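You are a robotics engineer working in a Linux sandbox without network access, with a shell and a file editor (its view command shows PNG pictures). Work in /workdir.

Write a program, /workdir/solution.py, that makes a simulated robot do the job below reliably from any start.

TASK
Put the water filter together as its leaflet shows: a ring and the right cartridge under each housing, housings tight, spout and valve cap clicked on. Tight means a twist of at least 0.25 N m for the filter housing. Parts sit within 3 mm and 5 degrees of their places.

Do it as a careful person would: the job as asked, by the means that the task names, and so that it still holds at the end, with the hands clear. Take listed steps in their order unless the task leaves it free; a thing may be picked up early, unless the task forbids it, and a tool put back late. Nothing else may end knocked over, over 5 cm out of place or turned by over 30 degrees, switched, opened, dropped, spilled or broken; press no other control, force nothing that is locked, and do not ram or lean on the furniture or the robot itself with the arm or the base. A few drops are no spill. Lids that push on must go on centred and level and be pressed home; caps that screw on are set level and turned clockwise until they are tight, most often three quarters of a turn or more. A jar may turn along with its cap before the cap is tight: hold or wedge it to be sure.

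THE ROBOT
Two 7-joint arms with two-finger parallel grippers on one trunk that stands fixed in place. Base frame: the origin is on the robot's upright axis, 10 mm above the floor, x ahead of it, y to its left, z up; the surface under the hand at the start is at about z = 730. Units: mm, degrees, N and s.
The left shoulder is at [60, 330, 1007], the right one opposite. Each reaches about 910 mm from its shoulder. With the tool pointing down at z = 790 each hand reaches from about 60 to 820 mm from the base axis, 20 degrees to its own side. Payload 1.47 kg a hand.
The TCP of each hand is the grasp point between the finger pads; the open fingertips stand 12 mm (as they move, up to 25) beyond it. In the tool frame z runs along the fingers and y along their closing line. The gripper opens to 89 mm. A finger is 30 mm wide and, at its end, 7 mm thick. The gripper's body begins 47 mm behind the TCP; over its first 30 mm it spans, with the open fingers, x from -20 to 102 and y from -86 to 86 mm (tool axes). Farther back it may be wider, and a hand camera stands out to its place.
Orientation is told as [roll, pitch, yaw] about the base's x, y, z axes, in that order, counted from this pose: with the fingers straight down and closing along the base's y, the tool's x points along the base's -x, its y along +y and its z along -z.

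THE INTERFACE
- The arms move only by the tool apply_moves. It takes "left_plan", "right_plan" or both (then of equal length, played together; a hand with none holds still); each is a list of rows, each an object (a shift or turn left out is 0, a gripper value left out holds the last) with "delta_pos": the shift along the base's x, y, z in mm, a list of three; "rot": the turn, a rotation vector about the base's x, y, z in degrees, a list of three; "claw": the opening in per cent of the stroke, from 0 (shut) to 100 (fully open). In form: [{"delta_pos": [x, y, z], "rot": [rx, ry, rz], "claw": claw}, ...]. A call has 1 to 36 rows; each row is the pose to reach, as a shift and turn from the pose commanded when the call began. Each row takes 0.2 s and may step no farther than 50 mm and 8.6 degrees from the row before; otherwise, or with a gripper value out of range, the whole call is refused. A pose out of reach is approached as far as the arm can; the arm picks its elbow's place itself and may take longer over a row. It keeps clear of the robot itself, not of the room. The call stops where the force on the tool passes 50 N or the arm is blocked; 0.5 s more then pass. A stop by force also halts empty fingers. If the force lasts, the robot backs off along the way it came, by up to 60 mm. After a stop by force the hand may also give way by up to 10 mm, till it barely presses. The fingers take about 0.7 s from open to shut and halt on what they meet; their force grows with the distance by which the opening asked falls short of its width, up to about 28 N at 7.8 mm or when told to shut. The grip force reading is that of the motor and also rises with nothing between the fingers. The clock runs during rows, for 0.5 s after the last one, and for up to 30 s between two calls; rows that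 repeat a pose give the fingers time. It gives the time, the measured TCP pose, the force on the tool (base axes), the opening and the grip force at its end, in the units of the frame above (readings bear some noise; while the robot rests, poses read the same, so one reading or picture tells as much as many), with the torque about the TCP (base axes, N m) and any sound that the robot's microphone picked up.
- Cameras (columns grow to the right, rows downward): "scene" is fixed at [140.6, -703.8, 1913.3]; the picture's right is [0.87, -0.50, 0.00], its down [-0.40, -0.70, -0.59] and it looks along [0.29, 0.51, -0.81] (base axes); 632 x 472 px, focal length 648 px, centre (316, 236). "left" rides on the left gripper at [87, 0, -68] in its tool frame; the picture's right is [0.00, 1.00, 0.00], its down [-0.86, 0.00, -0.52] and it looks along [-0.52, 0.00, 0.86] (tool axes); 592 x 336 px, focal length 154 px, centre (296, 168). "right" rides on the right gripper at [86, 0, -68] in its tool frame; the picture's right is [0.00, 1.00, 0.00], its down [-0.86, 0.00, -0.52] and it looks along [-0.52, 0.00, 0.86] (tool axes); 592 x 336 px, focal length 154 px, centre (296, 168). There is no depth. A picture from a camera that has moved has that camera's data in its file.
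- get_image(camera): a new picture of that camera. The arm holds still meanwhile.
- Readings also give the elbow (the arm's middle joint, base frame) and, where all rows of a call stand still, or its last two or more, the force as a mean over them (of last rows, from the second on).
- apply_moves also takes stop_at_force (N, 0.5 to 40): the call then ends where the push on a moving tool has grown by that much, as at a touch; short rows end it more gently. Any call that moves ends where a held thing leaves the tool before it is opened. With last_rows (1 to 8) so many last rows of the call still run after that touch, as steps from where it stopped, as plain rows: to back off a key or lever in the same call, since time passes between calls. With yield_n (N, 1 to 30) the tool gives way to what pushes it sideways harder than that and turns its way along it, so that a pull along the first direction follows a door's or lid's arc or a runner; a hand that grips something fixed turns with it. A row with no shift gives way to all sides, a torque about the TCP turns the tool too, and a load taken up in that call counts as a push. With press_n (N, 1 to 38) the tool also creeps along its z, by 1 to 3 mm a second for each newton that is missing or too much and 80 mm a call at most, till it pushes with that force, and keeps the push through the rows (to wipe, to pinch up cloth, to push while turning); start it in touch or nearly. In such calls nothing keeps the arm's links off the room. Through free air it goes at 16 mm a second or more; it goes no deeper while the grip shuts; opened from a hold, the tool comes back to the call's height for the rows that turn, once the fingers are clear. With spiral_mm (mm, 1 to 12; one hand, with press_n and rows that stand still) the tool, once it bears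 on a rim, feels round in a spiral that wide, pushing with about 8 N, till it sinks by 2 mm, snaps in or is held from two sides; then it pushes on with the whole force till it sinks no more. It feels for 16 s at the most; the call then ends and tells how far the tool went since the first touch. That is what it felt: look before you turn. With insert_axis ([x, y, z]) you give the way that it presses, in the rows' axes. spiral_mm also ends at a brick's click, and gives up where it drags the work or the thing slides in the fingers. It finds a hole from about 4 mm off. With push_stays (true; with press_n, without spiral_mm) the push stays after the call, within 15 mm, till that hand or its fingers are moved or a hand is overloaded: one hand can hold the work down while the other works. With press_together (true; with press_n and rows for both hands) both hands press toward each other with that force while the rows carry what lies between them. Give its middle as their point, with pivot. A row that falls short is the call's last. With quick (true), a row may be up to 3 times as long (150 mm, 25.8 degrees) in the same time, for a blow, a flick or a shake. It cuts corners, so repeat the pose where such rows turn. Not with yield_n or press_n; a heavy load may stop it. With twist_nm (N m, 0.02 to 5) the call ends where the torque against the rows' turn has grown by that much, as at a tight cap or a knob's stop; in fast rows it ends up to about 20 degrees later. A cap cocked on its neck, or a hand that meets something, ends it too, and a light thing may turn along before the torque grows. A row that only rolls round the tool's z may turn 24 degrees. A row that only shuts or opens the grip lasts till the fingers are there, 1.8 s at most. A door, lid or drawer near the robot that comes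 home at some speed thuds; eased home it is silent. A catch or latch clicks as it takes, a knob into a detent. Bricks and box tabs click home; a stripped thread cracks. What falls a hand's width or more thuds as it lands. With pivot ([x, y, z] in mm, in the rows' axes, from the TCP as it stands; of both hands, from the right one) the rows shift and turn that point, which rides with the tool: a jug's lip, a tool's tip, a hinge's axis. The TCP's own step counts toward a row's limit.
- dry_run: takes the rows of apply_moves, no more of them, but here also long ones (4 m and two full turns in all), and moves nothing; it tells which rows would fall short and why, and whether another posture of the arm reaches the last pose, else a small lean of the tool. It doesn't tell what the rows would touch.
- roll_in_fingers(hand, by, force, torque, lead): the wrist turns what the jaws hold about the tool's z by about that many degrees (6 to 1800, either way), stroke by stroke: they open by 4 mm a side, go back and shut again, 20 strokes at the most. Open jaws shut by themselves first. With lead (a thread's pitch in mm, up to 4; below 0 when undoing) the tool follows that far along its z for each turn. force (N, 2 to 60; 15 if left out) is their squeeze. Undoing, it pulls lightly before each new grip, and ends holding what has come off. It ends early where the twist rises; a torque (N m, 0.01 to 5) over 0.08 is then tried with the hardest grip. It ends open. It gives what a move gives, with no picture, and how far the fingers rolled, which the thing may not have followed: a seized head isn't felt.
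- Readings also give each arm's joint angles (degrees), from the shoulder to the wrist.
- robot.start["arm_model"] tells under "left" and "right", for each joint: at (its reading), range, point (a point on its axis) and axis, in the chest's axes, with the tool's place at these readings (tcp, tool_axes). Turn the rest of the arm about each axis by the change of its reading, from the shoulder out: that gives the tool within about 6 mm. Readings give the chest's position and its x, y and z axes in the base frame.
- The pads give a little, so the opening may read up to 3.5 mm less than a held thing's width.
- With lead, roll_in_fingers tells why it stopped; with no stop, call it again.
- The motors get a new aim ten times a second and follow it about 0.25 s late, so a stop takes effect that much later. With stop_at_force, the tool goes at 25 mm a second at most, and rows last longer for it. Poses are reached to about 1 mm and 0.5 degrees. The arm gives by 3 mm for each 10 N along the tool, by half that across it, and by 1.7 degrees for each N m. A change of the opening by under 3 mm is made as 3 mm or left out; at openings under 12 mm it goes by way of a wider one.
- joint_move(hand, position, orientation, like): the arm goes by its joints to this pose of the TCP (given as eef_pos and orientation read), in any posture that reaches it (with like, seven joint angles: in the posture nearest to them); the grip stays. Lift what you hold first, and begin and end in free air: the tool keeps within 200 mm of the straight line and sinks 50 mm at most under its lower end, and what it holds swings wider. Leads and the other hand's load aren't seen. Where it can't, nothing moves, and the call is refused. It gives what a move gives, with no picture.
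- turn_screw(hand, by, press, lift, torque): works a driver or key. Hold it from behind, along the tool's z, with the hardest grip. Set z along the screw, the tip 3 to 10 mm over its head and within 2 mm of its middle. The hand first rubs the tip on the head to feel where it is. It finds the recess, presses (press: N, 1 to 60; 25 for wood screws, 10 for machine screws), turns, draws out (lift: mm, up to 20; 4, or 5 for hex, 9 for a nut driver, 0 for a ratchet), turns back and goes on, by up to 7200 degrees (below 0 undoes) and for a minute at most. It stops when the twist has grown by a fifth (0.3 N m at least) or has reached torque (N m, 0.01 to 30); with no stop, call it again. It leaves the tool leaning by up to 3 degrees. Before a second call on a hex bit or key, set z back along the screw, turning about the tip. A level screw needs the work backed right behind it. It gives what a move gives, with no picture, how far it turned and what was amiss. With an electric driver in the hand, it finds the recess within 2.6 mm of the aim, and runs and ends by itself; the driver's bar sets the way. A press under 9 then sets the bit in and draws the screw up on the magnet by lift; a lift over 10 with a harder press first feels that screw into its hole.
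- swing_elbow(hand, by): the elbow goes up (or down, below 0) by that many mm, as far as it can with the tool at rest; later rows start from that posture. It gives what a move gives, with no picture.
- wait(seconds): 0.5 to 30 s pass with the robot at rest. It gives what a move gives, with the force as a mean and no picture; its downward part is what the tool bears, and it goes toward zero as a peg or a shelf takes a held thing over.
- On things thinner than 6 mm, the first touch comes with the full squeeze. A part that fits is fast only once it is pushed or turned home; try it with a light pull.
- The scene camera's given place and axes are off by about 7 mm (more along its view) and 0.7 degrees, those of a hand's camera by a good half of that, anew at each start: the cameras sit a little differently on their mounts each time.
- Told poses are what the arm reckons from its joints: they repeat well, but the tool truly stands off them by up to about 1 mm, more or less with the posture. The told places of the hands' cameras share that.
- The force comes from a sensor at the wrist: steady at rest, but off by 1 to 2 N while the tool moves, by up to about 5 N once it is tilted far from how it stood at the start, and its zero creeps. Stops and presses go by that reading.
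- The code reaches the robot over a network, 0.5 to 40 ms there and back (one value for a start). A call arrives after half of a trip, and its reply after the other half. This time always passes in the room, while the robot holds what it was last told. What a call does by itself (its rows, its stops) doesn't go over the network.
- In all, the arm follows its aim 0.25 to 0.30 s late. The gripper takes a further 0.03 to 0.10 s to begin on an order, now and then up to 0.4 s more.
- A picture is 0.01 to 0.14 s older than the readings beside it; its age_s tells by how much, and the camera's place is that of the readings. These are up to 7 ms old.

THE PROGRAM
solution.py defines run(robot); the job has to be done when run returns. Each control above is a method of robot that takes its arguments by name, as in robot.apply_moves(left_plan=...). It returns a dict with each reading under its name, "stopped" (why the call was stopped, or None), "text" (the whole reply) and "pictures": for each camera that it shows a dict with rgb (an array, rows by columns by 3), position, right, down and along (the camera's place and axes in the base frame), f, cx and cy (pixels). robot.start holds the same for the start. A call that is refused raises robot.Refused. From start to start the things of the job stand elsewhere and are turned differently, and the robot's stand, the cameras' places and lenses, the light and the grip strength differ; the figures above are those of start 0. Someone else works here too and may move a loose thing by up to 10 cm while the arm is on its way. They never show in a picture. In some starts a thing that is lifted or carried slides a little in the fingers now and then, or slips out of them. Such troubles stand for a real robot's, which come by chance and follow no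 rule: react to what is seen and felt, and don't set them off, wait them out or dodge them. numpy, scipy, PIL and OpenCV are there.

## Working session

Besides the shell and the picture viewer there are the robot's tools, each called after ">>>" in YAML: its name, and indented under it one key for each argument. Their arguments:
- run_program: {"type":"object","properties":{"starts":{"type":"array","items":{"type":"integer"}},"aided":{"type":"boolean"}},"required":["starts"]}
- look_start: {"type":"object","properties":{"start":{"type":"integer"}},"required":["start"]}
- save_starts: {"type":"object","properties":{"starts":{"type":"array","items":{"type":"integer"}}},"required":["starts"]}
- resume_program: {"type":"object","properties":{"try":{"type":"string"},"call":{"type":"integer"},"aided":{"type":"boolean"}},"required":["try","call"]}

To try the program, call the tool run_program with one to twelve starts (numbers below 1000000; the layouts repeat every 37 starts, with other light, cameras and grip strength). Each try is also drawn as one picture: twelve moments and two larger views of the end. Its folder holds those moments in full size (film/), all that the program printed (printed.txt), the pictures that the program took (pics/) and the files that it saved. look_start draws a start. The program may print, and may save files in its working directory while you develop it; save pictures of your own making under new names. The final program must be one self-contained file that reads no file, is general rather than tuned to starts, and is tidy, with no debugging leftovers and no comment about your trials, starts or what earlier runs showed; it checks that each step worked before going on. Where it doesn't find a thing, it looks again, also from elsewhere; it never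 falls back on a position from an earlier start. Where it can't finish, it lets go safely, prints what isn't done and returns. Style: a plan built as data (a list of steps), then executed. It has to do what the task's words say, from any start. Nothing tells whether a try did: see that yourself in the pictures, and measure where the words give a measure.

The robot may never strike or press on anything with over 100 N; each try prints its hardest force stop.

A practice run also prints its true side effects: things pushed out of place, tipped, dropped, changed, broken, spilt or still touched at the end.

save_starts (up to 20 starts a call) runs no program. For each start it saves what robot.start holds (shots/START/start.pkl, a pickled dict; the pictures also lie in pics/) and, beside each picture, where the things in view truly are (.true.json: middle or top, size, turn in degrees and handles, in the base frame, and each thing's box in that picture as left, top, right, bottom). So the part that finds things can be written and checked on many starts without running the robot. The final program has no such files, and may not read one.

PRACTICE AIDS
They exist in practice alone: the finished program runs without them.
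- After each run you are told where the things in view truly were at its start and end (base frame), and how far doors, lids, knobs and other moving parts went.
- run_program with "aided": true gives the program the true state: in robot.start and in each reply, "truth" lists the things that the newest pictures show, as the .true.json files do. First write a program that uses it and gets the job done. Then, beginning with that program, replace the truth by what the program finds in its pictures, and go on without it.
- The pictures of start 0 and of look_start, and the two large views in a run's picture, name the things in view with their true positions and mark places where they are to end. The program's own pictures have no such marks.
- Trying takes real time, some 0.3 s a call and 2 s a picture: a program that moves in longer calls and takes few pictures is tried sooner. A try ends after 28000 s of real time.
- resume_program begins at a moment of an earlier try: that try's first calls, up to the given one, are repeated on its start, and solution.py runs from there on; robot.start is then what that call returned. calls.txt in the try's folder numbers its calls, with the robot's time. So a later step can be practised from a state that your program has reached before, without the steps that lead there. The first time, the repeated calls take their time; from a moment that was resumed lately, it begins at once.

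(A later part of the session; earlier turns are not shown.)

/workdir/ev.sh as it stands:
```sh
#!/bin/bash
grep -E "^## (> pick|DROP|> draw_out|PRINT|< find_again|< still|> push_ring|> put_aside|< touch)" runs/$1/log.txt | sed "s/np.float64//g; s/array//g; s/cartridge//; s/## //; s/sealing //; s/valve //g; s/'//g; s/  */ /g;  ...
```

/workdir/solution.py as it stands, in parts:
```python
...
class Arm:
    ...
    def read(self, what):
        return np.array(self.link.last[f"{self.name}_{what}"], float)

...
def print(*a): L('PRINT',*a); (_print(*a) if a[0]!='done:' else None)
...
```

```bash
cd /workdir && ls && cat build.sh && wc -l src/*.py && W=150 ./ev.sh 038_start157 | tail -60
```

```text
build.sh
cal9.pkl
data.py
dev
draw.py
e1.py
e2.py
e3.py
ed.py
ev.sh
geo1.py
layouts.txt
lg.sh
lib.py
mont.py
pics
runs
shots
solution.py
src
src_v1
start0
t_a.py
t_b.py
t_b2.py
t_b3.py
t_cal.py
t_cap.py
t_close.py
t_col.py
t_dims.py
t_drop.py
t_elb.py
t_fb.py
t_fore.py
t_h.py
t_hand.py
t_lf.py
t_lie.py
t_ly.py
t_moves.py
t_ms.py
t_parts.py
t_plan.py
t_post.py
t_r.py
t_r2.py
t_rail.py
t_rg.py
t_ring.py
t_sh.py
t_sh2.py
t_sh3.py
t_show.py
t_sl.py
t_sl2.py
t_sl3.py
t_sp.py
t_sp2.py
t_sp3.py
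t_srch.py
t_stock.py
t_sv.py
t_sy.py
t_syn.py
t_tr.py
t_wb.py
t_x.py
t_yaw.py
tr.py
v
#!/bin/bash
cd /workdir
if [ "$1" = final ]; then cat src/*.py > solution.py; else (cat src/*.py dev/log.py; echo "ONLY=${1:-None}"; cat dev/wrap.py; [ -n "$2" ] && cat dev/$2.py) > solution.py; fi
python -c "exec(open('solution.py').read())" && wc -l solution.py
   129 src/10_head.py
   253 src/20_arm.py
   349 src/30_view.py
   182 src/40_parts.py
   244 src/50_bench.py
   382 src/60_plan.py
   595 src/70_job.py
  2134 total
> pick ring [ 668 -405 763] ease 12.0 right lean 0/0 roll -10/-8 goal [ 461 -183 794]
< still (True, 0.97, )
!! ring on collar 1
> pick ring [ 578 -401 763] ease 12.8 right lean 0/0 roll 5/-4 goal [ 546 -191 794]
< still (True, 0.97, )
!! ring on collar 2
> pick ring [ 488 -397 763] ease 12.7 right lean 0/0 roll -9/-0 goal [ 630 -198 794]
< still (True, 0.97, )
!! ring on collar 3
> pick cotton [605 123 798] ease 15.2 right lean 10/10 roll 24/-63 goal [ 460 -184 776]
< still (True, 0.88, )
!! cotton on spigot 1
> pick carbon [689 99.7 798] ease 14.9 right lean 20/20 roll -6/-89 goal [ 546 -191 776]
< still (True, 0.92, )
!! carbon on spigot 2
> pick ceramic [509 107 798] ease 16.0 right lean 0/0 roll 1/2 goal [ 630 -198 776]
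< still (True, 0.91, )
!! ceramic on spigot 3
> pick housing [603 187 800] ease 15.0 left lean 0/-0 roll -0/7 goal [ 460 -184 787]
< still (True, 0.87, )
!! housing 1 screwed tight
> pick housing [693 184 800] ease 15.0 left lean 20/20 roll 64/3 goal [ 546 -190 787]
< still (True, 0.78, )
!! housing 2 screwed tight
> pick housing [447 178 777] ease 7.8 right lean 30/-56 roll 124/40 goal [520 -50. 744]
< still (True, 0.97, )
< find (([521 , -51.8, 792]), 0.57, )
> pick housing [521 -51.8 792] ease 16.0 right lean 0/-0 roll -1/2 goal [ 630 -198 787]
< still (True, 0.56, )
!! the housing is not tight yet
!! the right arm fell short
< touch_top -0.11063477774973762
!! housing 3 screwed tight
> pick cap [ 454 -599 754] ease 14.2 right lean 0/0 roll 4/-69 goal [ 709 -232 781]
< still (True, 0.99, )
!! cap clicked on
> pick spout [ 663 -491 830] ease 10.1 right lean 42/42 roll -122/101 goal [ 714 -179 779]
< still (True, 0.50, )
< find (([ 716, -180, 857]), 0.51, )
> pick spout [ 716 -180 857] ease 15.0 right lean 20/21 roll -26/-27 goal [ 715 -180 779]
< still (True, 0.49, )
!! spout clicked on
```

```bash
cd /workdir && cat lg.sh ev.sh; W=190 ./lg.sh 038_start157 'not tight yet' 1 40 30
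```

```text
#!/bin/bash
# lg.sh run pattern nth after
f=/workdir/runs/$1/log.txt; n=$(grep -n "$2" $f | sed -n "${3:-1}p" | cut -d: -f1); sed -n "$((n-${5:-0})),$((n+${4:-14}))p" $f | grep -v '^## > \(still\|follow\)' | sed "s/'//g; s/stop_at_force/sf/; s/, /,/g" | sed "${Q:-s/ q\\[[^]]*\\]//}; s/stopped in row/STOP/; s/the force on the tool changed.*/force/; s/array//g; s/apply //" | cut -c1-${W:-230}
#!/bin/bash
grep -E "^## (> pick|DROP|> draw_out|PRINT|< find_again|< still|> push_ring|> put_aside|< touch)" runs/$1/log.txt | sed "s/np.float64//g; s/array//g; s/cartridge//; s/## //; s/sealing //; s/valve //g; s/'//g; s/  */ /g; s/still_there/still/; s/find_again/find/; s/PRINT .*: /!! /; s/\([0-9][0-9][0-9]\)\.[0-9]\?/\1/g" | cut -c1-${W:-130}
221 t528 r 11 {sf: 4.0} -> [521.2,-51.7,818.5] [0.2,0.1,-149.8] F[0.1,-0.4,0.5] Tz0.01 g66.8/0.0 
222 t529 r 1  -> [521.2,-51.8,818.6] [0.1,0.1,-150.2] F[0.5,0.0,0.5] Tz0.01 g53.2/27.8 
223 t531 r 7 {sf: 7.0} -> [520.9,-51.6,847.0] [0.1,0.1,-150.2] F[0.1,0.0,-0.3] Tz0.01 g53.2/28.5 
## < pick (([-0. , 0. ,73.8]),([  0.1,  0. ,-57.3]))
## > insert 
224 t534 r 13  -> [630.9,-198.7,974.4] [-0.2,0.2,-164.8] F[0.1,0.1,-0.1] Tz0.01 g53.2/28.0 
## > sight_load None
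225 pic right #43
## < sight_load (([-0. ,-0. ,73.8]),([  0.1,  0. ,-57.3]),,)
## < follow_base (([ 578.7,-193.9, 772.8]),-5.4,share 1.00,[])
226 t536 r 6 {sf: 4.0} -> [629.8,-199.4,950.9] [0.1,0.0,-164.8] F[-0.1,-0.3,-0.3] Tz0.01 g53.2/27.8 
227 t537 r 1 {sf: 4.0} -> [629.6,-198.0,947.7] [0.1,0.0,-165.3] F[0.0,0.0,-0.2] Tz0.01 g53.2/27.9 
## > sink 
228 t542 r 19 {sf: 4.0} -> [629.5,-197.9,860.8] [0.4,0.1,-165.3] F[1.4,1.1,1.2] Tz0.02 g53.2/27.4 
## < sink (None,foot 42.2)
## < insert foot 42.2
229 t542 r 1  -> [628.8,-198.1,859.2] [-0.1,-0.1,-165.3] F[0.3,0.0,0.4] Tz0.02 g62.4/0.1 
230 t544 r 6  -> [628.8,-198.2,918.4] [-0.1,0.0,-165.3] F[-0.1,-0.1,0.4] Tz0.01 g62.4/0.1 
## > screw 
231 t546 r 4  -> [630.2,-199.1,928.2] [0.2,0.1,-165.1] F[0.1,-0.1,0.7] Tz0.01 g66.4/0.0 
232 pic right #44
## < follow_base (([ 578.8,-193.7, 772.8]),-5.7,share 1.00,[])
233 t547 r 2  -> [629.1,-198.3,913.7] [0.2,0.1,-165.1] F[-0.4,-0.2,0.2] Tz0.01 g66.4/0.1 
234 t549 r 10 {sf: 5.0} -> [629.4,-198.7,868.4] [-0.3,-0.2,-164.6] F[0.3,0.0,0.1] Tz0.02 g66.4/0.1 
235 t584 roll_ r 0 {by: 1080,force: 40,torque: 0.42,lead: 3} -> [629.2,-197.7,868.0] [-0.5,0.0,-21.3] F[3.3,0.9,0.3] Tz-0.01 g53.2/28.0 [fingers rolled: 193.0,strokes: 7,stopped: the arm has
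236 t585 r 1  -> [628.4,-198.2,867.7] [-0.5,0.0,-21.3] F[0.2,0.0,0.4] Tz0.01 g66.4/0.2 
237 t586 r 6  -> [627.8,-195.7,894.7] [0.2,0.1,-21.4] F[0.0,0.2,0.6] Tz0.02 g66.4/0.0 [right hand out of reach,approached as far as the arm can: row 3 (row 3: joint 7 at its end (1 is at the
238 t588 r 4  -> [628.6,-198.8,923.7] [-0.6,0.1,-21.3] F[0.2,0.0,0.1] Tz0.0 g66.4/0.1 
## PRINT housing 3 screwed tight: the housing is not tight yet
239 t589 r 6  -> [628.6,-196.6,938.8] [-0.5,0.1,-20.8] F[0.1,0.0,0.5] Tz0.02 g66.4/0.1 [right hand out of reach,approached as far as the arm can: row 3 (row 3: joint 7 at its end (1 is at th
## > screw 
240 t590 r 24  -> [628.4,-196.7,938.7] [0.2,0.2,-20.8] F[0.1,-0.3,0.4] Tz0.01 g66.4/0.0 [right hand out of reach,approached as far as the arm can: row 2 (row 2: joint 7 at its end (1 is at t
241 t591 r 22  -> [628.5,-196.7,938.7] [0.2,0.2,-20.8] F[0.1,-0.1,0.6] Tz0.01 g66.4/0.0 [right hand out of reach,approached as far as the arm can: row 1 (row 1: joint 7 at its end (1 is at t
## PRINT housing 3 screwed tight: the right arm fell short
242 t592 r 6  -> [626.9,-195.6,957.6] [0.1,0.0,-20.4] F[0.5,0.0,0.4] Tz0.01 g66.4/0.1 [right hand out of reach,approached as far as the arm can: row 3 (row 3: joint 7 at its end (1 is at the
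243 t592 r 4  -> [627.1,-195.4,967.1] [-0.3,0.3,-19.9] F[-0.1,-0.2,0.4] Tz0.01 g66.4/0.0 [right hand out of reach,approached as far as the arm can: row 1 (row 1: joint 7 at its end (1 is at 
244 t598 joint r 0  -> [369.3,-440.6,1036.7] [-0.1,25.2,179.9] F[0.1,0.1,0.2] Tz-0.01 g66.4/0.0 
## > screw 
245 t602 r 21  -> [630.1,-198.1,928.6] [0.0,-0.3,165.0] F[-0.1,0.0,0.4] Tz0.02 g66.4/0.1 
246 pic right #45
## < follow_base (([ 578.5,-193.2, 772.8]),-5.7,share 0.91,[])
247 t603 r 2  -> [629.6,-198.5,914.0] [0.1,0.4,165.0] F[0.0,0.0,0.5] Tz0.01 g66.4/0.0 
248 t606 r 11 {sf: 5.0} -> [629.7,-198.2,868.3] [0.1,-0.4,165.0] F[0.1,0.1,0.4] Tz0.02 g66.4/0.1 
249 t654 roll_ r 0 {by: 1080,force: 40,torque: 0.42,lead: 3} -> [629.0,-198.1,865.5] [-0.6,-0.3,-132.8] F[0.2,-0.3,0.3] Tz0.01 g65.6/0.1 [fingers rolled: 533.0,strokes: 6,stopped: the twist 
250 t656 r 6  -> [628.9,-198.0,923.9] [-0.1,-0.1,-132.8] F[0.0,-0.2,0.3] Tz0.01 g65.6/0.0 
## > touch_top 
251 t657 r 1  -> [629.0,-198.0,923.9] [-0.1,-0.1,-132.9] F[0.3,-0.2,0.4] Tz0.01 g39.6/0.0 
252 t660 r 13  -> [629.5,-198.2,927.9] [-0.2,-0.3,159.5] F[-0.1,-0.2,0.3] Tz0.02 g39.6/0.1 
253 pic right #46
## < follow_base (([ 578.2,-193. , 772.8]),-5.8,share 0.99,[])
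254 t661 r 1  -> [629.4,-198.1,928.0] [-0.2,-0.2,159.5] F[0.1,-0.1,0.2] Tz0.02 g0.0/22.5 
255 t662 r 2  -> [628.5,-198.5,920.1] [0.2,0.1,159.5] F[-0.3,-0.3,0.5] Tz0.02 g0.0/22.4 
256 t665 r 13 {sf: 4.0} -> [629.3,-197.9,901.0] [0.0,0.0,159.3] F[-0.1,0.0,0.9] Tz0.01 g0.0/22.0 ["STOP 12 (right hand): force
## < touch_top -0.11063477774973762
257 t666 r 3  -> [629.1,-198.3,910.9] [0.0,0.0,159.3] F[-0.2,0.1,0.3] Tz0.01 g0.0/22.8 
## PRINT done: housing 3 screwed tight
## > pick valve cap [ 454.5 -599.3  754.3] ease 14.2 right lean 0/0 roll 4/-69 goal [ 709.6 -232.5  781.3]
258 t672 r 23  -> [454.7,-599.2,809.0] [-0.1,-0.2,150.1] F[0.2,0.0,0.2] Tz0.02 g41.2/0.0 
259 pic right #47
## < still_there (True,0.99,)
260 t674 r 2  -> [454.0,-597.8,794.6] [0.0,-0.2,149.6] F[-0.1,-0.2,0.4] Tz0.01 g41.2/0.0 
261 t676 r 6 {sf: 4.0} -> [454.4,-599.0,773.1] [0.2,0.3,150.0] F[-0.1,0.0,0.6] Tz0.01 g41.2/0.0 
262 t677 r 1  -> [454.5,-599.1,773.0] [0.2,0.3,150.0] F[-0.1,-0.1,0.3] Tz0.02 g26.0/27.9 
263 t679 r 7 {sf: 7.0} -> [454.4,-598.5,800.8] [-0.2,0.6,150.0] F[-0.1,0.2,0.2] Tz0.01 g26.0/27.4 
## < pick (([-0.7, 0. ,28.2]),([  0.3,  0. ,-57.3]))
## > insert 
```

```bash
cd /workdir && cat src/70_job.py
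```

```text
# ---------------------------------------------------------------- the job

# Heights over the bench of a part's foot: over its seat, where it meets it, where it is surely in, where it comes
# to rest, and when fastened.
Depths = namedtuple("Depths", "hover entry engaged rest home")
DEPTHS = {RING: Depths(72, 51, 56.5, 50, 32), HOUSING: Depths(156, 124, 45.3, 42.3, 36),
          CAP: Depths(68, 46, 41.5, 36.5, 35.5), SPOUT: Depths(88, 52, 39.5, 35, 33),
          **dict.fromkeys(CARTRIDGES, Depths(88, 56, 38, 32, 32))}

Step = namedtuple("Step", "title kind place finish")
PLAN = [
    Step("ring on collar 1", RING, COLLARS[0], "centre"),
    Step("ring on collar 2", RING, COLLARS[1], "centre"),
    Step("ring on collar 3", RING, COLLARS[2], "centre"),
    Step("cotton cartridge on spigot 1", COTTON, COLLARS[0], None),
    Step("carbon cartridge on spigot 2", CARBON, COLLARS[1], None),
    Step("ceramic cartridge on spigot 3", CERAMIC, COLLARS[2], None),
    Step("housing 1 screwed tight", HOUSING, COLLARS[0], "screw"),
    Step("housing 2 screwed tight", HOUSING, COLLARS[1], "screw"),
    Step("housing 3 screwed tight", HOUSING, COLLARS[2], "screw"),
    Step("valve cap clicked on", CAP, VALVE, "click"),
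    Step("spout clicked on", SPOUT, SOCKET, "click"),
]
ATTEMPTS = 14
LOOKOUTS = (0, 60, -40, 30, -80)    # how far ahead the hands stand for one look at the whole bench after another
TIGHT = 0.42
HEAVIEST = 2.4                      # a hand that bears more than this has lifted more than one part


class Job:
    def __init__(self, robot):
        self.link, self.bench = Link(robot), Bench()
        self.arms = [Arm(self.link, "left"), Arm(self.link, "right")]
        self.arm = None                 # the arm that is away from its parking place
        self.part = self.held = None    # the part in its fingers, and that part's frame in the tool's
        self.placed = {}                # step: the part that is on its seat
        self.strays = {}                # kind: the part of it that was lost last
        self.upset = None               # what has gone wrong and is yet to be recovered from

    # ---- getting about

    def begin(self):
        for arm in self.arms:
            pose = arm.pose
            arm.move(Pose(np.array([min(pose.at[0], 450), pose.at[1], 1080]), pose.turn, pose.lean))
            arm.untangle()
            arm.parked, self.arm = True, None

    def use(self, arm):
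        if self.arm is not arm:
            self.park()
        self.arm, arm.parked = arm, False

    def park(self):
        if self.arm:
            self.travel(self.arm.park_pose(), FULL_GAP)
            self.arm.untangle()
            self.arm.parked, self.arm = True, None

    def travel(self, goal, gap=None):
        arm, path = self.arm, [self.arm.pose.at_height(max(self.arm.pose.at[2], goal.at[2]))]
        if self.bench.clutter is not None:
            load = self.part and (self.part.kind, self.held)
            path = path_to(self.bench, arm, goal, max(gap or 0, arm.gap), self.part, load)
        if abs(goal.lean) < 35:
            arm.move(*path, goal, gap=gap)
            arm.raise_elbow(50)
        else:   # the forearm comes low, so the elbow goes up first
            arm.move(*path, gap=gap)
            arm.raise_elbow(15)
            arm.move(goal)

    # ---- looking

    def overview(self, ahead):
        """Views of the whole bench from high up."""
        views = []
        for arm in sorted(self.arms, key=lambda arm: arm is not self.arm):
            self.use(arm)
            for pose in (Pose(np.array([470 + ahead, 130 * arm.side, 1040]), -10 * arm.side, LOOK_DOWN),
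                         Pose(np.array([520 + ahead, 400 * arm.side, 1040]), 0, LOOK_DOWN), arm.park_pose()):
                self.travel(pose, FULL_GAP)
                views.append(arm.picture())
        return views

    def survey(self, ahead):
        """Find the base and the boards, calibrate both cameras on them, and find the parts."""
        bench, close = self.bench, []
        self.begin()
        views = self.overview(ahead)
        bench.find_slabs(views)
        for arm in reversed(self.arms):
            self.use(arm)
            away = bench.base.out(BASE.middle) - arm.shoulder
            at = arm.shoulder + toward(bearing(away)) * min(np.hypot(*away[:2]) - 40, 540)
            for turn, lean in ((-90, 0), (-30, -15), (30, 15), (90, 0)):
                self.travel(arm.eased(Pose(at, bearing(away) + turn, lean).at_height(bench.top + 205)))
                close.append(arm.picture())
        (bench.base, *bench.boards), error, shares = calibrate(self.arms, views + close, bench.slabs())
        if error > 0.6 or shares[0] < 0.6:
            raise Trouble("the pictures do not agree on the base and the boards")
        bench.top = bench.base.at[2]
        bench.orient_slabs(views + close)
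        bench.take_stock(views)
        self.strays[SPOUT] = Part(SPOUT, bench.boards[0].carrying(Frame.upright((*HOLDER, BOARD.height))), [])

    def look_again(self, ahead, kind):
        """Find everything anew; a part of that kind which is still missing is sought where it was lost."""
        bench, views = self.bench, self.overview(ahead)
        bench.follow_slabs(views)
        bench.take_stock(views)
        if bench.lacks(kind) and kind in self.strays:
            bench.parts.append(self.strays[kind])
            self.find_again(self.strays[kind])

    def look_at(self, point, turn):
        """A view of a point from close above, with the camera on that side if the arm allows."""
        site, options = Site(self.bench, point), []
        for arm, off, lean, back, rise in product(self.arms, range(-90, 91, 30), (0, 20), (0, 50, 100, 180),
                                                  (85, 130, 190)):
            pose = Pose(point + rise * UP + back * toward(bearing(arm.shoulder - point)), turn + off, lean)
            options.append((abs(off) + lean + back + rise + 150 * arm.parked, arm, pose))
        for _, arm, pose in sorted(options, key=lambda option: option[0]):
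            if arm.slack(pose) > 8 and not arm.misgivings(pose) and site.passes(pose, FULL_GAP, None):
                self.use(arm)
                self.travel(pose, FULL_GAP)
                return arm.picture()
        raise Lost("there is no place to look from")

    def look_round(self, point):
        heading = bearing(point - self.arm.shoulder)
        nearer = 50 if wrap(self.arm.pose.turn - heading) > 0 else -50
        return [self.look_at(point, heading + turn) for turn in (nearer, -nearer)]

    def forget(self, part):
        self.bench.parts.remove(part)
        self.strays[part.kind] = part

    def find_again(self, part):
        """Look for a part round where it was last known; it is forgotten if it is not there."""
        bench, kind = self.bench, part.kind
        views = self.look_round(np.array([*part.middle[:2], bench.top + (120 if kind is SPOUT else 55)]))
        bench.follow_boards(views)
        spots = bench.spots[flat_distance(bench.spots, part.middle) < 150]
        frame = next(bench.sightings(kind, views, spots, 3, part), None)
        if frame is None:
            self.forget(part)
            raise Trouble(f"the {kind.name} is not where it was")
        part.frame, part.views = frame, views

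    def still_there(self, part, view):
        """Whether a close view shows a part where it is believed to be; if so it sharpens that belief."""
        kind, before = part.kind, part.frame
        shift, least = (0.5, 0.15) if kind is SPOUT else (4, kind.least_score)
        turns = range(-40, 41, 2) if kind is SPOUT and before.tilt < 10 else [0]
        self.bench.follow_boards([view])
        frame, score = climb(kind, [before.nudged([0, 0, 0, 0, 0, turn]) for turn in turns], [view],
                             [shift, shift, 0, 0, 0, shift])
        turned = len(turns) > 1 and abs(wrap(frame.yaw - before.yaw)) > 4
        if score < least or turned or flat_distance(frame.out(kind.middle), part.middle) > 5:
            return False
        part.views = part.views + [view, view]
        part.frame = self.bench.settle(kind, before, part.views)
        return True

    # ---- carrying

    def in_fingers(self, kind):
        return 1.5 < self.arm.gap < 12 if kind is RING else abs(self.arm.gap - kind.width) < 5

    def check_grip(self):
        if not self.in_fingers(self.part.kind):
            raise Trouble(f"the {self.part.kind.name} has slipped out")

    def close_on(self, part, grip):
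        """Feel the way to a grip and shut the fingers; tells what went wrong, if anything."""
        arm, is_ring = self.arm, part.kind is RING
        deep = is_ring and deeper_grip(Site(self.bench, part.middle, part), arm, part, grip)
        if arm.feel_to(grip.at_height((deep or grip).at[2]), 3.0 if is_ring else 4.0, 1.5 if is_ring else 5.0):
            arm.jog(0.5 * UP)
            if arm.pose.at[2] > grip.at[2] + 6.5:
                return "met something over"
        if deep:
            arm.feel_to(deep.at_height(arm.pose.at[2]), 4.0)
            arm.set_gap(RING_LOOSE)
            if arm.feel_to(deep, 3.0, 1.5):
                arm.jog(0.5 * UP)
        arm.set_gap(0)
        return None if self.in_fingers(part.kind) else "missed"

    def pick(self, part, carry):
        arm, kind, before = carry.arm, part.kind, part.frame
        out = way_out(kind, before, carry.pick)
        self.use(arm)
        self.travel(carry.pick.shifted(out), kind.opening + 25 * kind.thin)
        if not self.still_there(part, arm.picture()) and not part.confirmed:
            self.find_again(part)
            part.confirmed = flat_distance(part.frame.at, before.at) < 4
            raise Trouble(f"the {kind.name} has moved")
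        part.confirmed = False
        if part.frame.axis @ before.axis < 0.9:
            raise Trouble(f"the {kind.name} lies another way than it seemed")
        hold = before.into(carry.pick.at)
        if kind is not SPOUT:
            hold = UP * np.clip(hold[2], 0, kind.height)
        grip = carry.pick.shifted(part.frame.out(hold) - before.out(hold))
        arm.move(grip.shifted(out - 14 * unit(out)), gap=kind.opening)
        if mishap := self.close_on(part, grip):
            arm.set_gap(kind.opening)
            arm.move(arm.pose.shifted(out))
            self.find_again(part)
            arm.balked.append(grip)
            raise Trouble(f"the fingers {mishap} the {kind.name}")
        self.part, self.held = part, between_pads(kind, part.frame.seen_from(arm.frame), arm.gap)
        grip = arm.pose
        stuck = arm.feel_to(grip.shifted(28 * UP), 7.0) or arm.push[2] < -HEAVIEST
        self.check_grip()
        if stuck:
            arm.feel_to(grip, 9.0)
            arm.relax()
            self.release()
            arm.balked.append(grip)
            raise Lost(f"the {kind.name} is stuck")

    def sight_load(self):
        """Take a picture, and find in it how the held part now sits in the fingers."""
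        self.check_grip()
        part, view = self.part, self.arm.picture()
        part.frame = view.tool.carrying(self.held)
        if part.kind is not SPOUT:
            part.frame = sight_in_hand(part.kind, part.frame, view)
            self.held = part.frame.seen_from(view.tool)
        return view

    def has_room(self, place):
        return Site(self.bench, place.at, self.part).ease(self.arm, place, self.part.kind.width + 8) is not None

    def release(self, frame=None):
        """Let go of the held part, which then has that frame, and draw the hand back."""
        arm, part = self.arm, self.part
        part.frame, part.views = frame or arm.frame.carrying(self.held), []
        self.part = self.held = None
        arm.set_gap(RING_LOOSE if part.kind is RING else arm.gap + 9)
        arm.move(arm.pose.shifted(way_out(part.kind, part.frame, arm.pose)), step=15.0)

    def set_down(self, place, goal):
        """Put the held part on the bench and see how it has come to rest."""
        part = self.part
        self.travel(place.shifted(40 * UP))
        self.sight_load()
        level = holding(self.held, goal, place.turn)
        if self.has_room(level):
            place = level
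        self.arm.move(place.shifted(30 * UP))
        self.arm.feel_to(place.shifted(-12 * UP), 3.0, 2.5)
        self.release()
        self.find_again(part)

    def draw_out(self, part, stroke):
        """Roll or slide a part that the fingers cannot get round, and see where it ends."""
        arm, start, before = stroke.arm, stroke.start, part.middle
        self.use(arm)
        self.travel(arm.eased(start.shifted(50 * UP)), 60)
        if self.still_there(part, arm.picture()):
            start = start.shifted(part.middle - before)
            arm.move(start.shifted(15 * UP), gap=0)
            if arm.feel_to(start.shifted(-6 * UP), 2.0, 2.0):
                arm.play(arm.rows_to([arm.pose.shifted(stroke.shift)], 3.0, 4.0), press_n=4, stop_at_force=8)
            arm.jog(30 * UP)
        self.find_again(part)
        if flat_distance(part.middle, before) < 5:
            arm.balked.append(start)

    # ---- seating

    def seat(self, step, height):
        return self.bench.base.carrying(Frame.upright((*step.place, height)))

    def over_seat(self, step, turn, height):
        return holding(self.held, self.seat(step, height), turn)

    def foot_height(self):
        return self.arm.frame.out(self.held.at)[2] - self.bench.top

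    def sink(self, step):
        """Feel straight down, giving way to the side, till the held part is on its seat or sinks no more."""
        arm, depths = self.arm, DEPTHS[step.kind]
        while True:
            left = self.foot_height() - depths.rest
            arm.feel_to(arm.pose.shifted(-(left + 2) * UP), 4.0, 5.0 if left > 30 else 3.0)
            met = self.foot_height()
            for _ in range(4):
                self.check_grip()
                if self.foot_height() < depths.engaged or arm.bear_down(8):
                    break
            arm.relax()
            if not depths.engaged < self.foot_height() < met - 2:
                return

    def is_socketed(self):
        """Whether the held part's foot, raised off whatever it stands on, resists a shift to either side."""
        arm, side, pushes = self.arm, self.arm.frame.axes[:, 1], []
        for shift in (2.5 * UP, 4 * side, -8 * side, 4 * side, -2 * UP):
            arm.jog(shift)
            pushes.append(arm.push @ side)
        return pushes[2] - pushes[1] > 2 and pushes[2] > 0 > pushes[1]

    def lower(self, step, turn):
        """Bring the held part down from close over its seat; tells where its foot comes down."""
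        arm, entry = self.arm, DEPTHS[step.kind].entry
        for height in (entry + 9, entry + 5):
            if arm.feel_to(self.over_seat(step, turn, height), 4.0):
                break
        if step.kind is RING:
            arm.feel_to(self.over_seat(step, turn, entry - 6), 3.0, 1.5)
        else:
            self.sink(step)
        if self.foot_height() > DEPTHS[step.kind].engaged:
            landing = "on the rim"
        else:
            landing = "beside" if step.kind is SPOUT and not self.is_socketed() else "seated"
        if landing != "seated":
            arm.jog(max(entry + 9 - self.foot_height(), 5) * UP)
        self.check_grip()
        return landing

    def gauge(self, step, turn):
        """Find how far the held part has slid in the fingers, by standing it on the rim of its seat."""
        arm, depths, aside = self.arm, DEPTHS[step.kind], min(step.kind.radius + 2, 11) * toward(turn + 90)
        arm.move(self.over_seat(step, turn, depths.hover).shifted(aside))
        if arm.feel_to(self.over_seat(step, turn, depths.entry - 6).shifted(aside), 3.0, 3.0):
            slide = self.foot_height() - depths.entry
            if abs(slide) > 2:
                self.held = arm.frame.carrying(self.held).shifted(-slide * UP).seen_from(arm.frame)
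        arm.jog((depths.entry + 12 - self.foot_height()) * UP)

    def aim(self, step, turn):
        """Bring the held part over its seat, and look at both."""
        self.travel(self.over_seat(step, turn, DEPTHS[step.kind].hover))
        self.bench.follow_base([self.sight_load()], trust=0.5 if step.kind is SPOUT else 1.0)
        place = self.over_seat(step, turn, DEPTHS[step.kind].rest)
        if abs(place.lean - self.arm.pose.lean) > 8 and not self.has_room(place):
            raise Trouble(f"the {step.kind.name} has swung in the fingers")

    def insert(self, step, turn):
        """Lower the held part onto its seat; if it misses, it is tried a little to each side."""
        self.aim(step, turn)
        if self.lower(step, turn) == "seated":
            return
        self.aim(step, turn)
        if step.kind not in (RING, CAP):
            self.gauge(step, turn)
        held, failures = self.held, []
        while miss := likeliest_miss(step.kind, held, failures):
            self.held = swung(step.kind, held, *miss)
            landing = self.lower(step, turn)
            if landing == "seated":
                return
            failures.append((miss, landing))
        self.held = held
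        raise Lost(f"the {step.kind.name} does not go onto its seat")

    def mark(self, step, part, seated):
        part.seated = seated
        if seated:
            part.frame, self.placed[step] = self.seat(step, DEPTHS[step.kind].home), part
        else:
            del self.placed[step]

    def choose(self, parts, goal, rise):
        """The easiest (carry, part) that brings one of the parts nearer to the goal, or None."""
        options = []
        for part in sorted(parts, key=lambda part: part.frame.tilt):
            if part.is_toppled and options:
                break
            frames = [part.frame]
            if part.is_toppled and part.kind in CARTRIDGES:     # either end will do for its foot
                frames.append(flipped(part.kind, part.frame))
            for frame in frames:
                carry = next_carry(self.bench.without([part]), self.arms, Part(part.kind, frame, []), goal, rise)
                if carry:
                    options.append((carry, part, frame))
        if not options:
            return first(make_room(self.bench, self.arms, part) for part in parts)
        carry, part, frame = max(options, key=lambda option: option[0].ease)
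        part.frame = frame
        return carry, part

    def bring(self, step):
        """Carry a part one stage toward its seat; one that lies on the seat already comes first."""
        bench, kind, depths = self.bench, step.kind, DEPTHS[step.kind]
        goal = self.seat(step, depths.rest)
        parts = [part for part in bench.loose(kind) if flat_distance(part.middle, goal.at) < 58] or bench.loose(kind)
        for part in parts:
            if kind is RING and flat_distance(part.middle, goal.at) < 19:
                return self.mark(step, part, True)
        choice = self.choose(parts, goal, depths.hover - depths.rest)
        if not choice:
            for part in parts:
                stroke = best_stroke(bench, self.arms, part)
                if stroke:
                    return self.draw_out(part, stroke)
            raise Lost(f"no {kind.name} can be taken")
        carry, part = choice
        interim = carry.goal is not goal or (kind is SPOUT and may_twist(part, carry))
        self.pick(part, carry)
        if flat_distance(carry.goal.at, goal.at) > 1:
            return self.set_down(carry.place, carry.goal)
        self.link.heard = ""
        self.insert(step, facing(self.held, carry.goal) if kind is SPOUT else carry.place.turn)
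        if interim:
            self.release(Frame(self.seat(step, depths.rest).at, carry.goal.axes))
            return self.find_again(part)
        if step.finish == "click":
            self.push_home(5 if kind is CAP else 40)
        self.mark(step, part, True)
        return self.release(part.frame)

    # ---- finishing a seated part

    def approach(self, part, poses, gap):
        """Bring a hand over the easiest of some poses at a seated part; gives that pose."""
        site = Site(self.bench, part.middle, part)
        marks = [(site.ease(arm, pose, gap, 30 * UP), arm, pose) for arm in self.arms for pose in poses]
        marks = [mark for mark in marks if mark[0] is not None]
        if not marks:
            raise Trouble(f"neither hand reaches the {part.kind.name}")
        _, arm, pose = max(marks, key=lambda mark: mark[0])
        self.use(arm)
        self.travel(arm.eased(pose.shifted(way_out(part.kind, part.frame, pose) + 10 * UP)), max(gap, 40))
        before = part.frame.at
        self.bench.follow_base([arm.picture()], part)
        return pose.shifted(part.frame.at - before)

    def centre(self, step, part):
        """See that a ring has dropped round its collar, and push it across if it has caught on the rim."""
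        for tries_left in range(3, -1, -1):
            part.views = self.look_round(part.frame.at)
            views = list(part.views)
            self.bench.follow_base(views, part)
            home = part.frame
            seeds = [home.nudged([*aside[:2], up, *np.cross(UP, unit(aside)) * slant])
                     for aside in grid(np.arange(-18, 19, 6), np.arange(-18, 19, 6), 0).reshape(-1, 3)
                     for up, slant in ((0, 0), (9, 18), (15, 0))]
            frame, score = climb(RING, seeds, views, [3] * 3 + [6] * 3)
            frame, _ = refine(RING.shapes, frame, views, frame, [5] * 3 + [15] * 3)
            off = flat_distance(frame.at, home.at)
            if score > 0.25 and off < 4 and frame.at[2] < home.at[2] + 4.5 and frame.tilt < 9:
                return
            if score < 0.25 or off > 21 or not tries_left:
                break
            self.push_ring(part, bearing(frame.at - home.at), off)
        self.mark(step, part, False)
        self.find_again(part)
        raise Trouble("the ring has not dropped round its collar")

    def push_ring(self, part, side, off):
        at = part.frame.at + (RING.radius + 7) * toward(side)
        pose = self.approach(part, [Pose(at + (tip_depth(lean, 0) + 1.2) * UP, side + turn, lean)
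                                    for turn in (90, -90) for lean in (0, 25, -20)], 0)
        start = pose.shifted((off + 5) * toward(side))
        self.arm.move(start.shifted(25 * UP), gap=0)
        if self.arm.feel_to(start, 3.0, 2.5):
            self.arm.jog(0.7 * UP)
        self.arm.feel_to(pose.at_height(self.arm.pose.at[2]), 4.0, 2.5)
        self.arm.jog(30 * UP + 3 * toward(side))

    def touch_top(self, part):
        """Set the shut fingers on a seated part; gives how far it stands over its final height."""
        turns, crown = ((-20, 0, 20, 160, 180, 200), 34) if part.kind is SPOUT else (range(0, 360, 15), 0)
        poses = [Pose(np.zeros(3), part.frame.yaw + turn, lean) for turn in turns for lean in range(0, 49, 12)]
        top = part.frame.out([crown, 0, part.kind.height])
        poses = [p.shifted(top + 3 * UP - p.frame.out([-13.0 * (p.lean > 0), 0, tip_length(0)])) for p in poses]
        pose = self.approach(part, poses, 0)
        self.arm.move(pose.shifted(16 * UP), gap=0)
        self.arm.feel_to(pose.shifted(-8 * UP), 4.0, 2.0)
        return self.arm.pose.at[2] - pose.at[2] + 3

    def push_home(self, travel, give=1.0):
        """Push straight down, a little at a time, till the click is heard."""
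        arm, start = self.arm, self.arm.pose
        for _ in range(40):
            if "snap" in self.link.heard or start.at[2] - arm.pose.at[2] > travel or arm.bear_down(41, give):
                break
        arm.relax()

    def roll(self, part, by):
        """Turn a seated housing; tells how far the fingers rolled and whether it came tight."""
        at = part.frame.out(88 * UP)
        pose = self.approach(part, [Pose(at, turn, 0.0) for turn in range(0, 360, 15)], HOUSING.opening)
        arm = self.arm
        arm.move(pose.shifted(45 * UP), gap=HOUSING.opening)
        if arm.feel_to(pose, 5.0):
            raise Trouble("the fingers met the housing's top")
        reply = self.link.call("roll_in_fingers", hand=arm.name, by=by, force=40,
                               torque=TIGHT if by > 0 else 2 * TIGHT, lead=3 if by > 0 else -3)
        if arm.gap < HOUSING.width + 5:
            arm.set_gap(HOUSING.opening)
        arm.move(arm.pose.at_height(at[2] + 55), step=15.0)
        return reply["fingers rolled"], "rose to the torque" in reply["text"]

    def screw(self, step, part):
        """Screw a housing tight; one that comes tight early and still stands high is undone again."""
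        rolled, tight = self.roll(part, 1080)
        if not tight:
            raise Trouble("the housing is not tight yet")
        if rolled < 540 and self.touch_top(part) > 3:
            self.arm.jog(20 * UP)
            self.roll(part, -rolled - 180)
            raise Trouble("the housing had caught askew")
        self.arm.jog(10 * UP)

    def click(self, step, part):
        """See that a part has clicked; one that has not is pressed on with the fingertips."""
        if "snap" not in self.link.heard:
            self.touch_top(part)
            self.push_home(7, give=0.0)
            self.arm.jog(30 * UP)
        if "snap" not in self.link.heard:
            self.mark(step, part, False)
            raise Trouble(f"the {part.kind.name} has not clicked")

    # ---- running the plan

    def recover(self):
        """After an upset, get the hand up and put down whatever it still holds."""
        arm, part = self.arm, self.part
        if part and not self.in_fingers(part.kind):
            part.frame = Frame.upright([*arm.frame.out(self.held.at)[:2], self.bench.top])
            self.forget(part)
            self.part = self.held = None
        if arm and self.upset:
            arm.jog(40 * (UP if self.part else -arm.frame.axis))
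            if isinstance(self.upset, Balked):
                arm.untangle()
            arm.idle = arm.read("force")
        if self.part:
            self.put_aside()

    def put_aside(self):
        bench, arm, part = self.bench, self.arm, self.part
        ways = sorted(resting(part.kind), key=lambda way: way.tilt)
        spots = bench.clearings_near(arm.pose.at, part) + headroom(part) * UP
        goals = (way.shifted(spot) for way, spot in product(ways, spots))
        for goal in spout_beds(bench, part, arm.pose.at) if part.kind is SPOUT else goals:
            place = best_place(Site(bench, goal.at, part), arm, part.kind, self.held, goal, 0)
            if place and place[0] > 4:
                return self.set_down(place[1], goal)
        arm.feel_to(arm.pose.at_height(bench.top), 3.0)
        return self.release()

    def do(self, step):
        """Work at a step till it is done; tells whether it is."""
        bench, lookouts = self.bench, list(LOOKOUTS)
        for _ in range(ATTEMPTS):
            try:
                self.recover()
                if bench.clutter is None or isinstance(self.upset, Lost) or (lookouts and bench.lacks(step.kind)):
                    if not lookouts:
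                        break
                    if bench.clutter is None:
                        self.survey(lookouts.pop(0))
                    else:
                        self.look_again(lookouts.pop(0), step.kind)
                self.upset = None
                if step not in self.placed:
                    self.bring(step)
                if step in self.placed:
                    if step.finish:
                        getattr(self, step.finish)(step, self.placed[step])
                    return True
            except UPSETS as upset:
                print(f"{step.title}: {upset}")
                self.upset = upset
        return False

    def withdraw(self):
        """Let go of anything that is still held, and park the hand."""
        for _ in range(3):
            try:
                self.recover()
                self.park()
                return
            except UPSETS as upset:
                print(f"parking: {upset}")
                self.upset = upset


def run(robot):
    job, steps = Job(robot), list(PLAN)
    while steps and job.do(steps[0]):
        print("done:", steps.pop(0).title)
    job.withdraw()
    if steps:
        print("not done:", "; ".join(step.title for step in steps))
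```

```bash
cd /workdir && ./build.sh final && awk 'length>120{print FILENAME": "FNR": "length}' solution.py; python -m pyflakes solution.py 2>&1 | head; grep -n -i -E "trial|truth|debug|open\(|pickle|start [0-9]|todo|earlier|imwrite|\.save\(" solution.py; cat > t_unused.py <<'E'
import ast,re,collections
src=open('solution.py').read()
t=ast.parse(src)
words=collections.Counter(re.findall(r'[A-Za-z_]\w*',src))
names=set()
for n in ast.walk(t):
    if isinstance(n,(ast.FunctionDef,ast.ClassDef)): names.add(n.name)
    if isinstance(n,ast.Name) and isinstance(n.ctx,ast.Store): names.add(n.id)
    if isinstance(n,ast.Attribute) and isinstance(n.ctx,ast.Store): names.add(n.attr)
    if isinstance(n,ast.alias): names.add(n.asname or n.name)
loads=collections.Counter()
for n in ast.walk(t):
    if isinstance(n,ast.Name) and isinstance(n.ctx,ast.Load): loads[n.id]+=1
    if isinstance(n,ast.Attribute) and isinstance(n.ctx,ast.Load): loads[n.attr]+=1
print([n for n in names if not loads[n]])
for f in ast.walk(t):
    if isinstance(f,ast.FunctionDef):
        st={n.id for n in ast.walk(f) if isinstance(n,ast.Name) and isinstance(n.ctx,ast.Store)}|{a.arg for a in f.args.args}
        ld={n.id for n in ast.walk(f) if isinstance(n,ast.Name) and isinstance(n.ctx,ast.Load)}
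        u=st-ld-{'_','self'}
        if u: print(f.name,u)
E
python t_unused.py; grep -n "print(" solution.py
```

```text
2134 solution.py
python3.13: No module named pyflakes
['__init__', 'screw', 'click', '_', 'run']
screw {'step'}
2112:                print(f"{step.title}: {upset}")
2124:                print(f"parking: {upset}")
2131:        print("done:", steps.pop(0).title)
2134:        print("not done:", "; ".join(step.title for step in steps))
```

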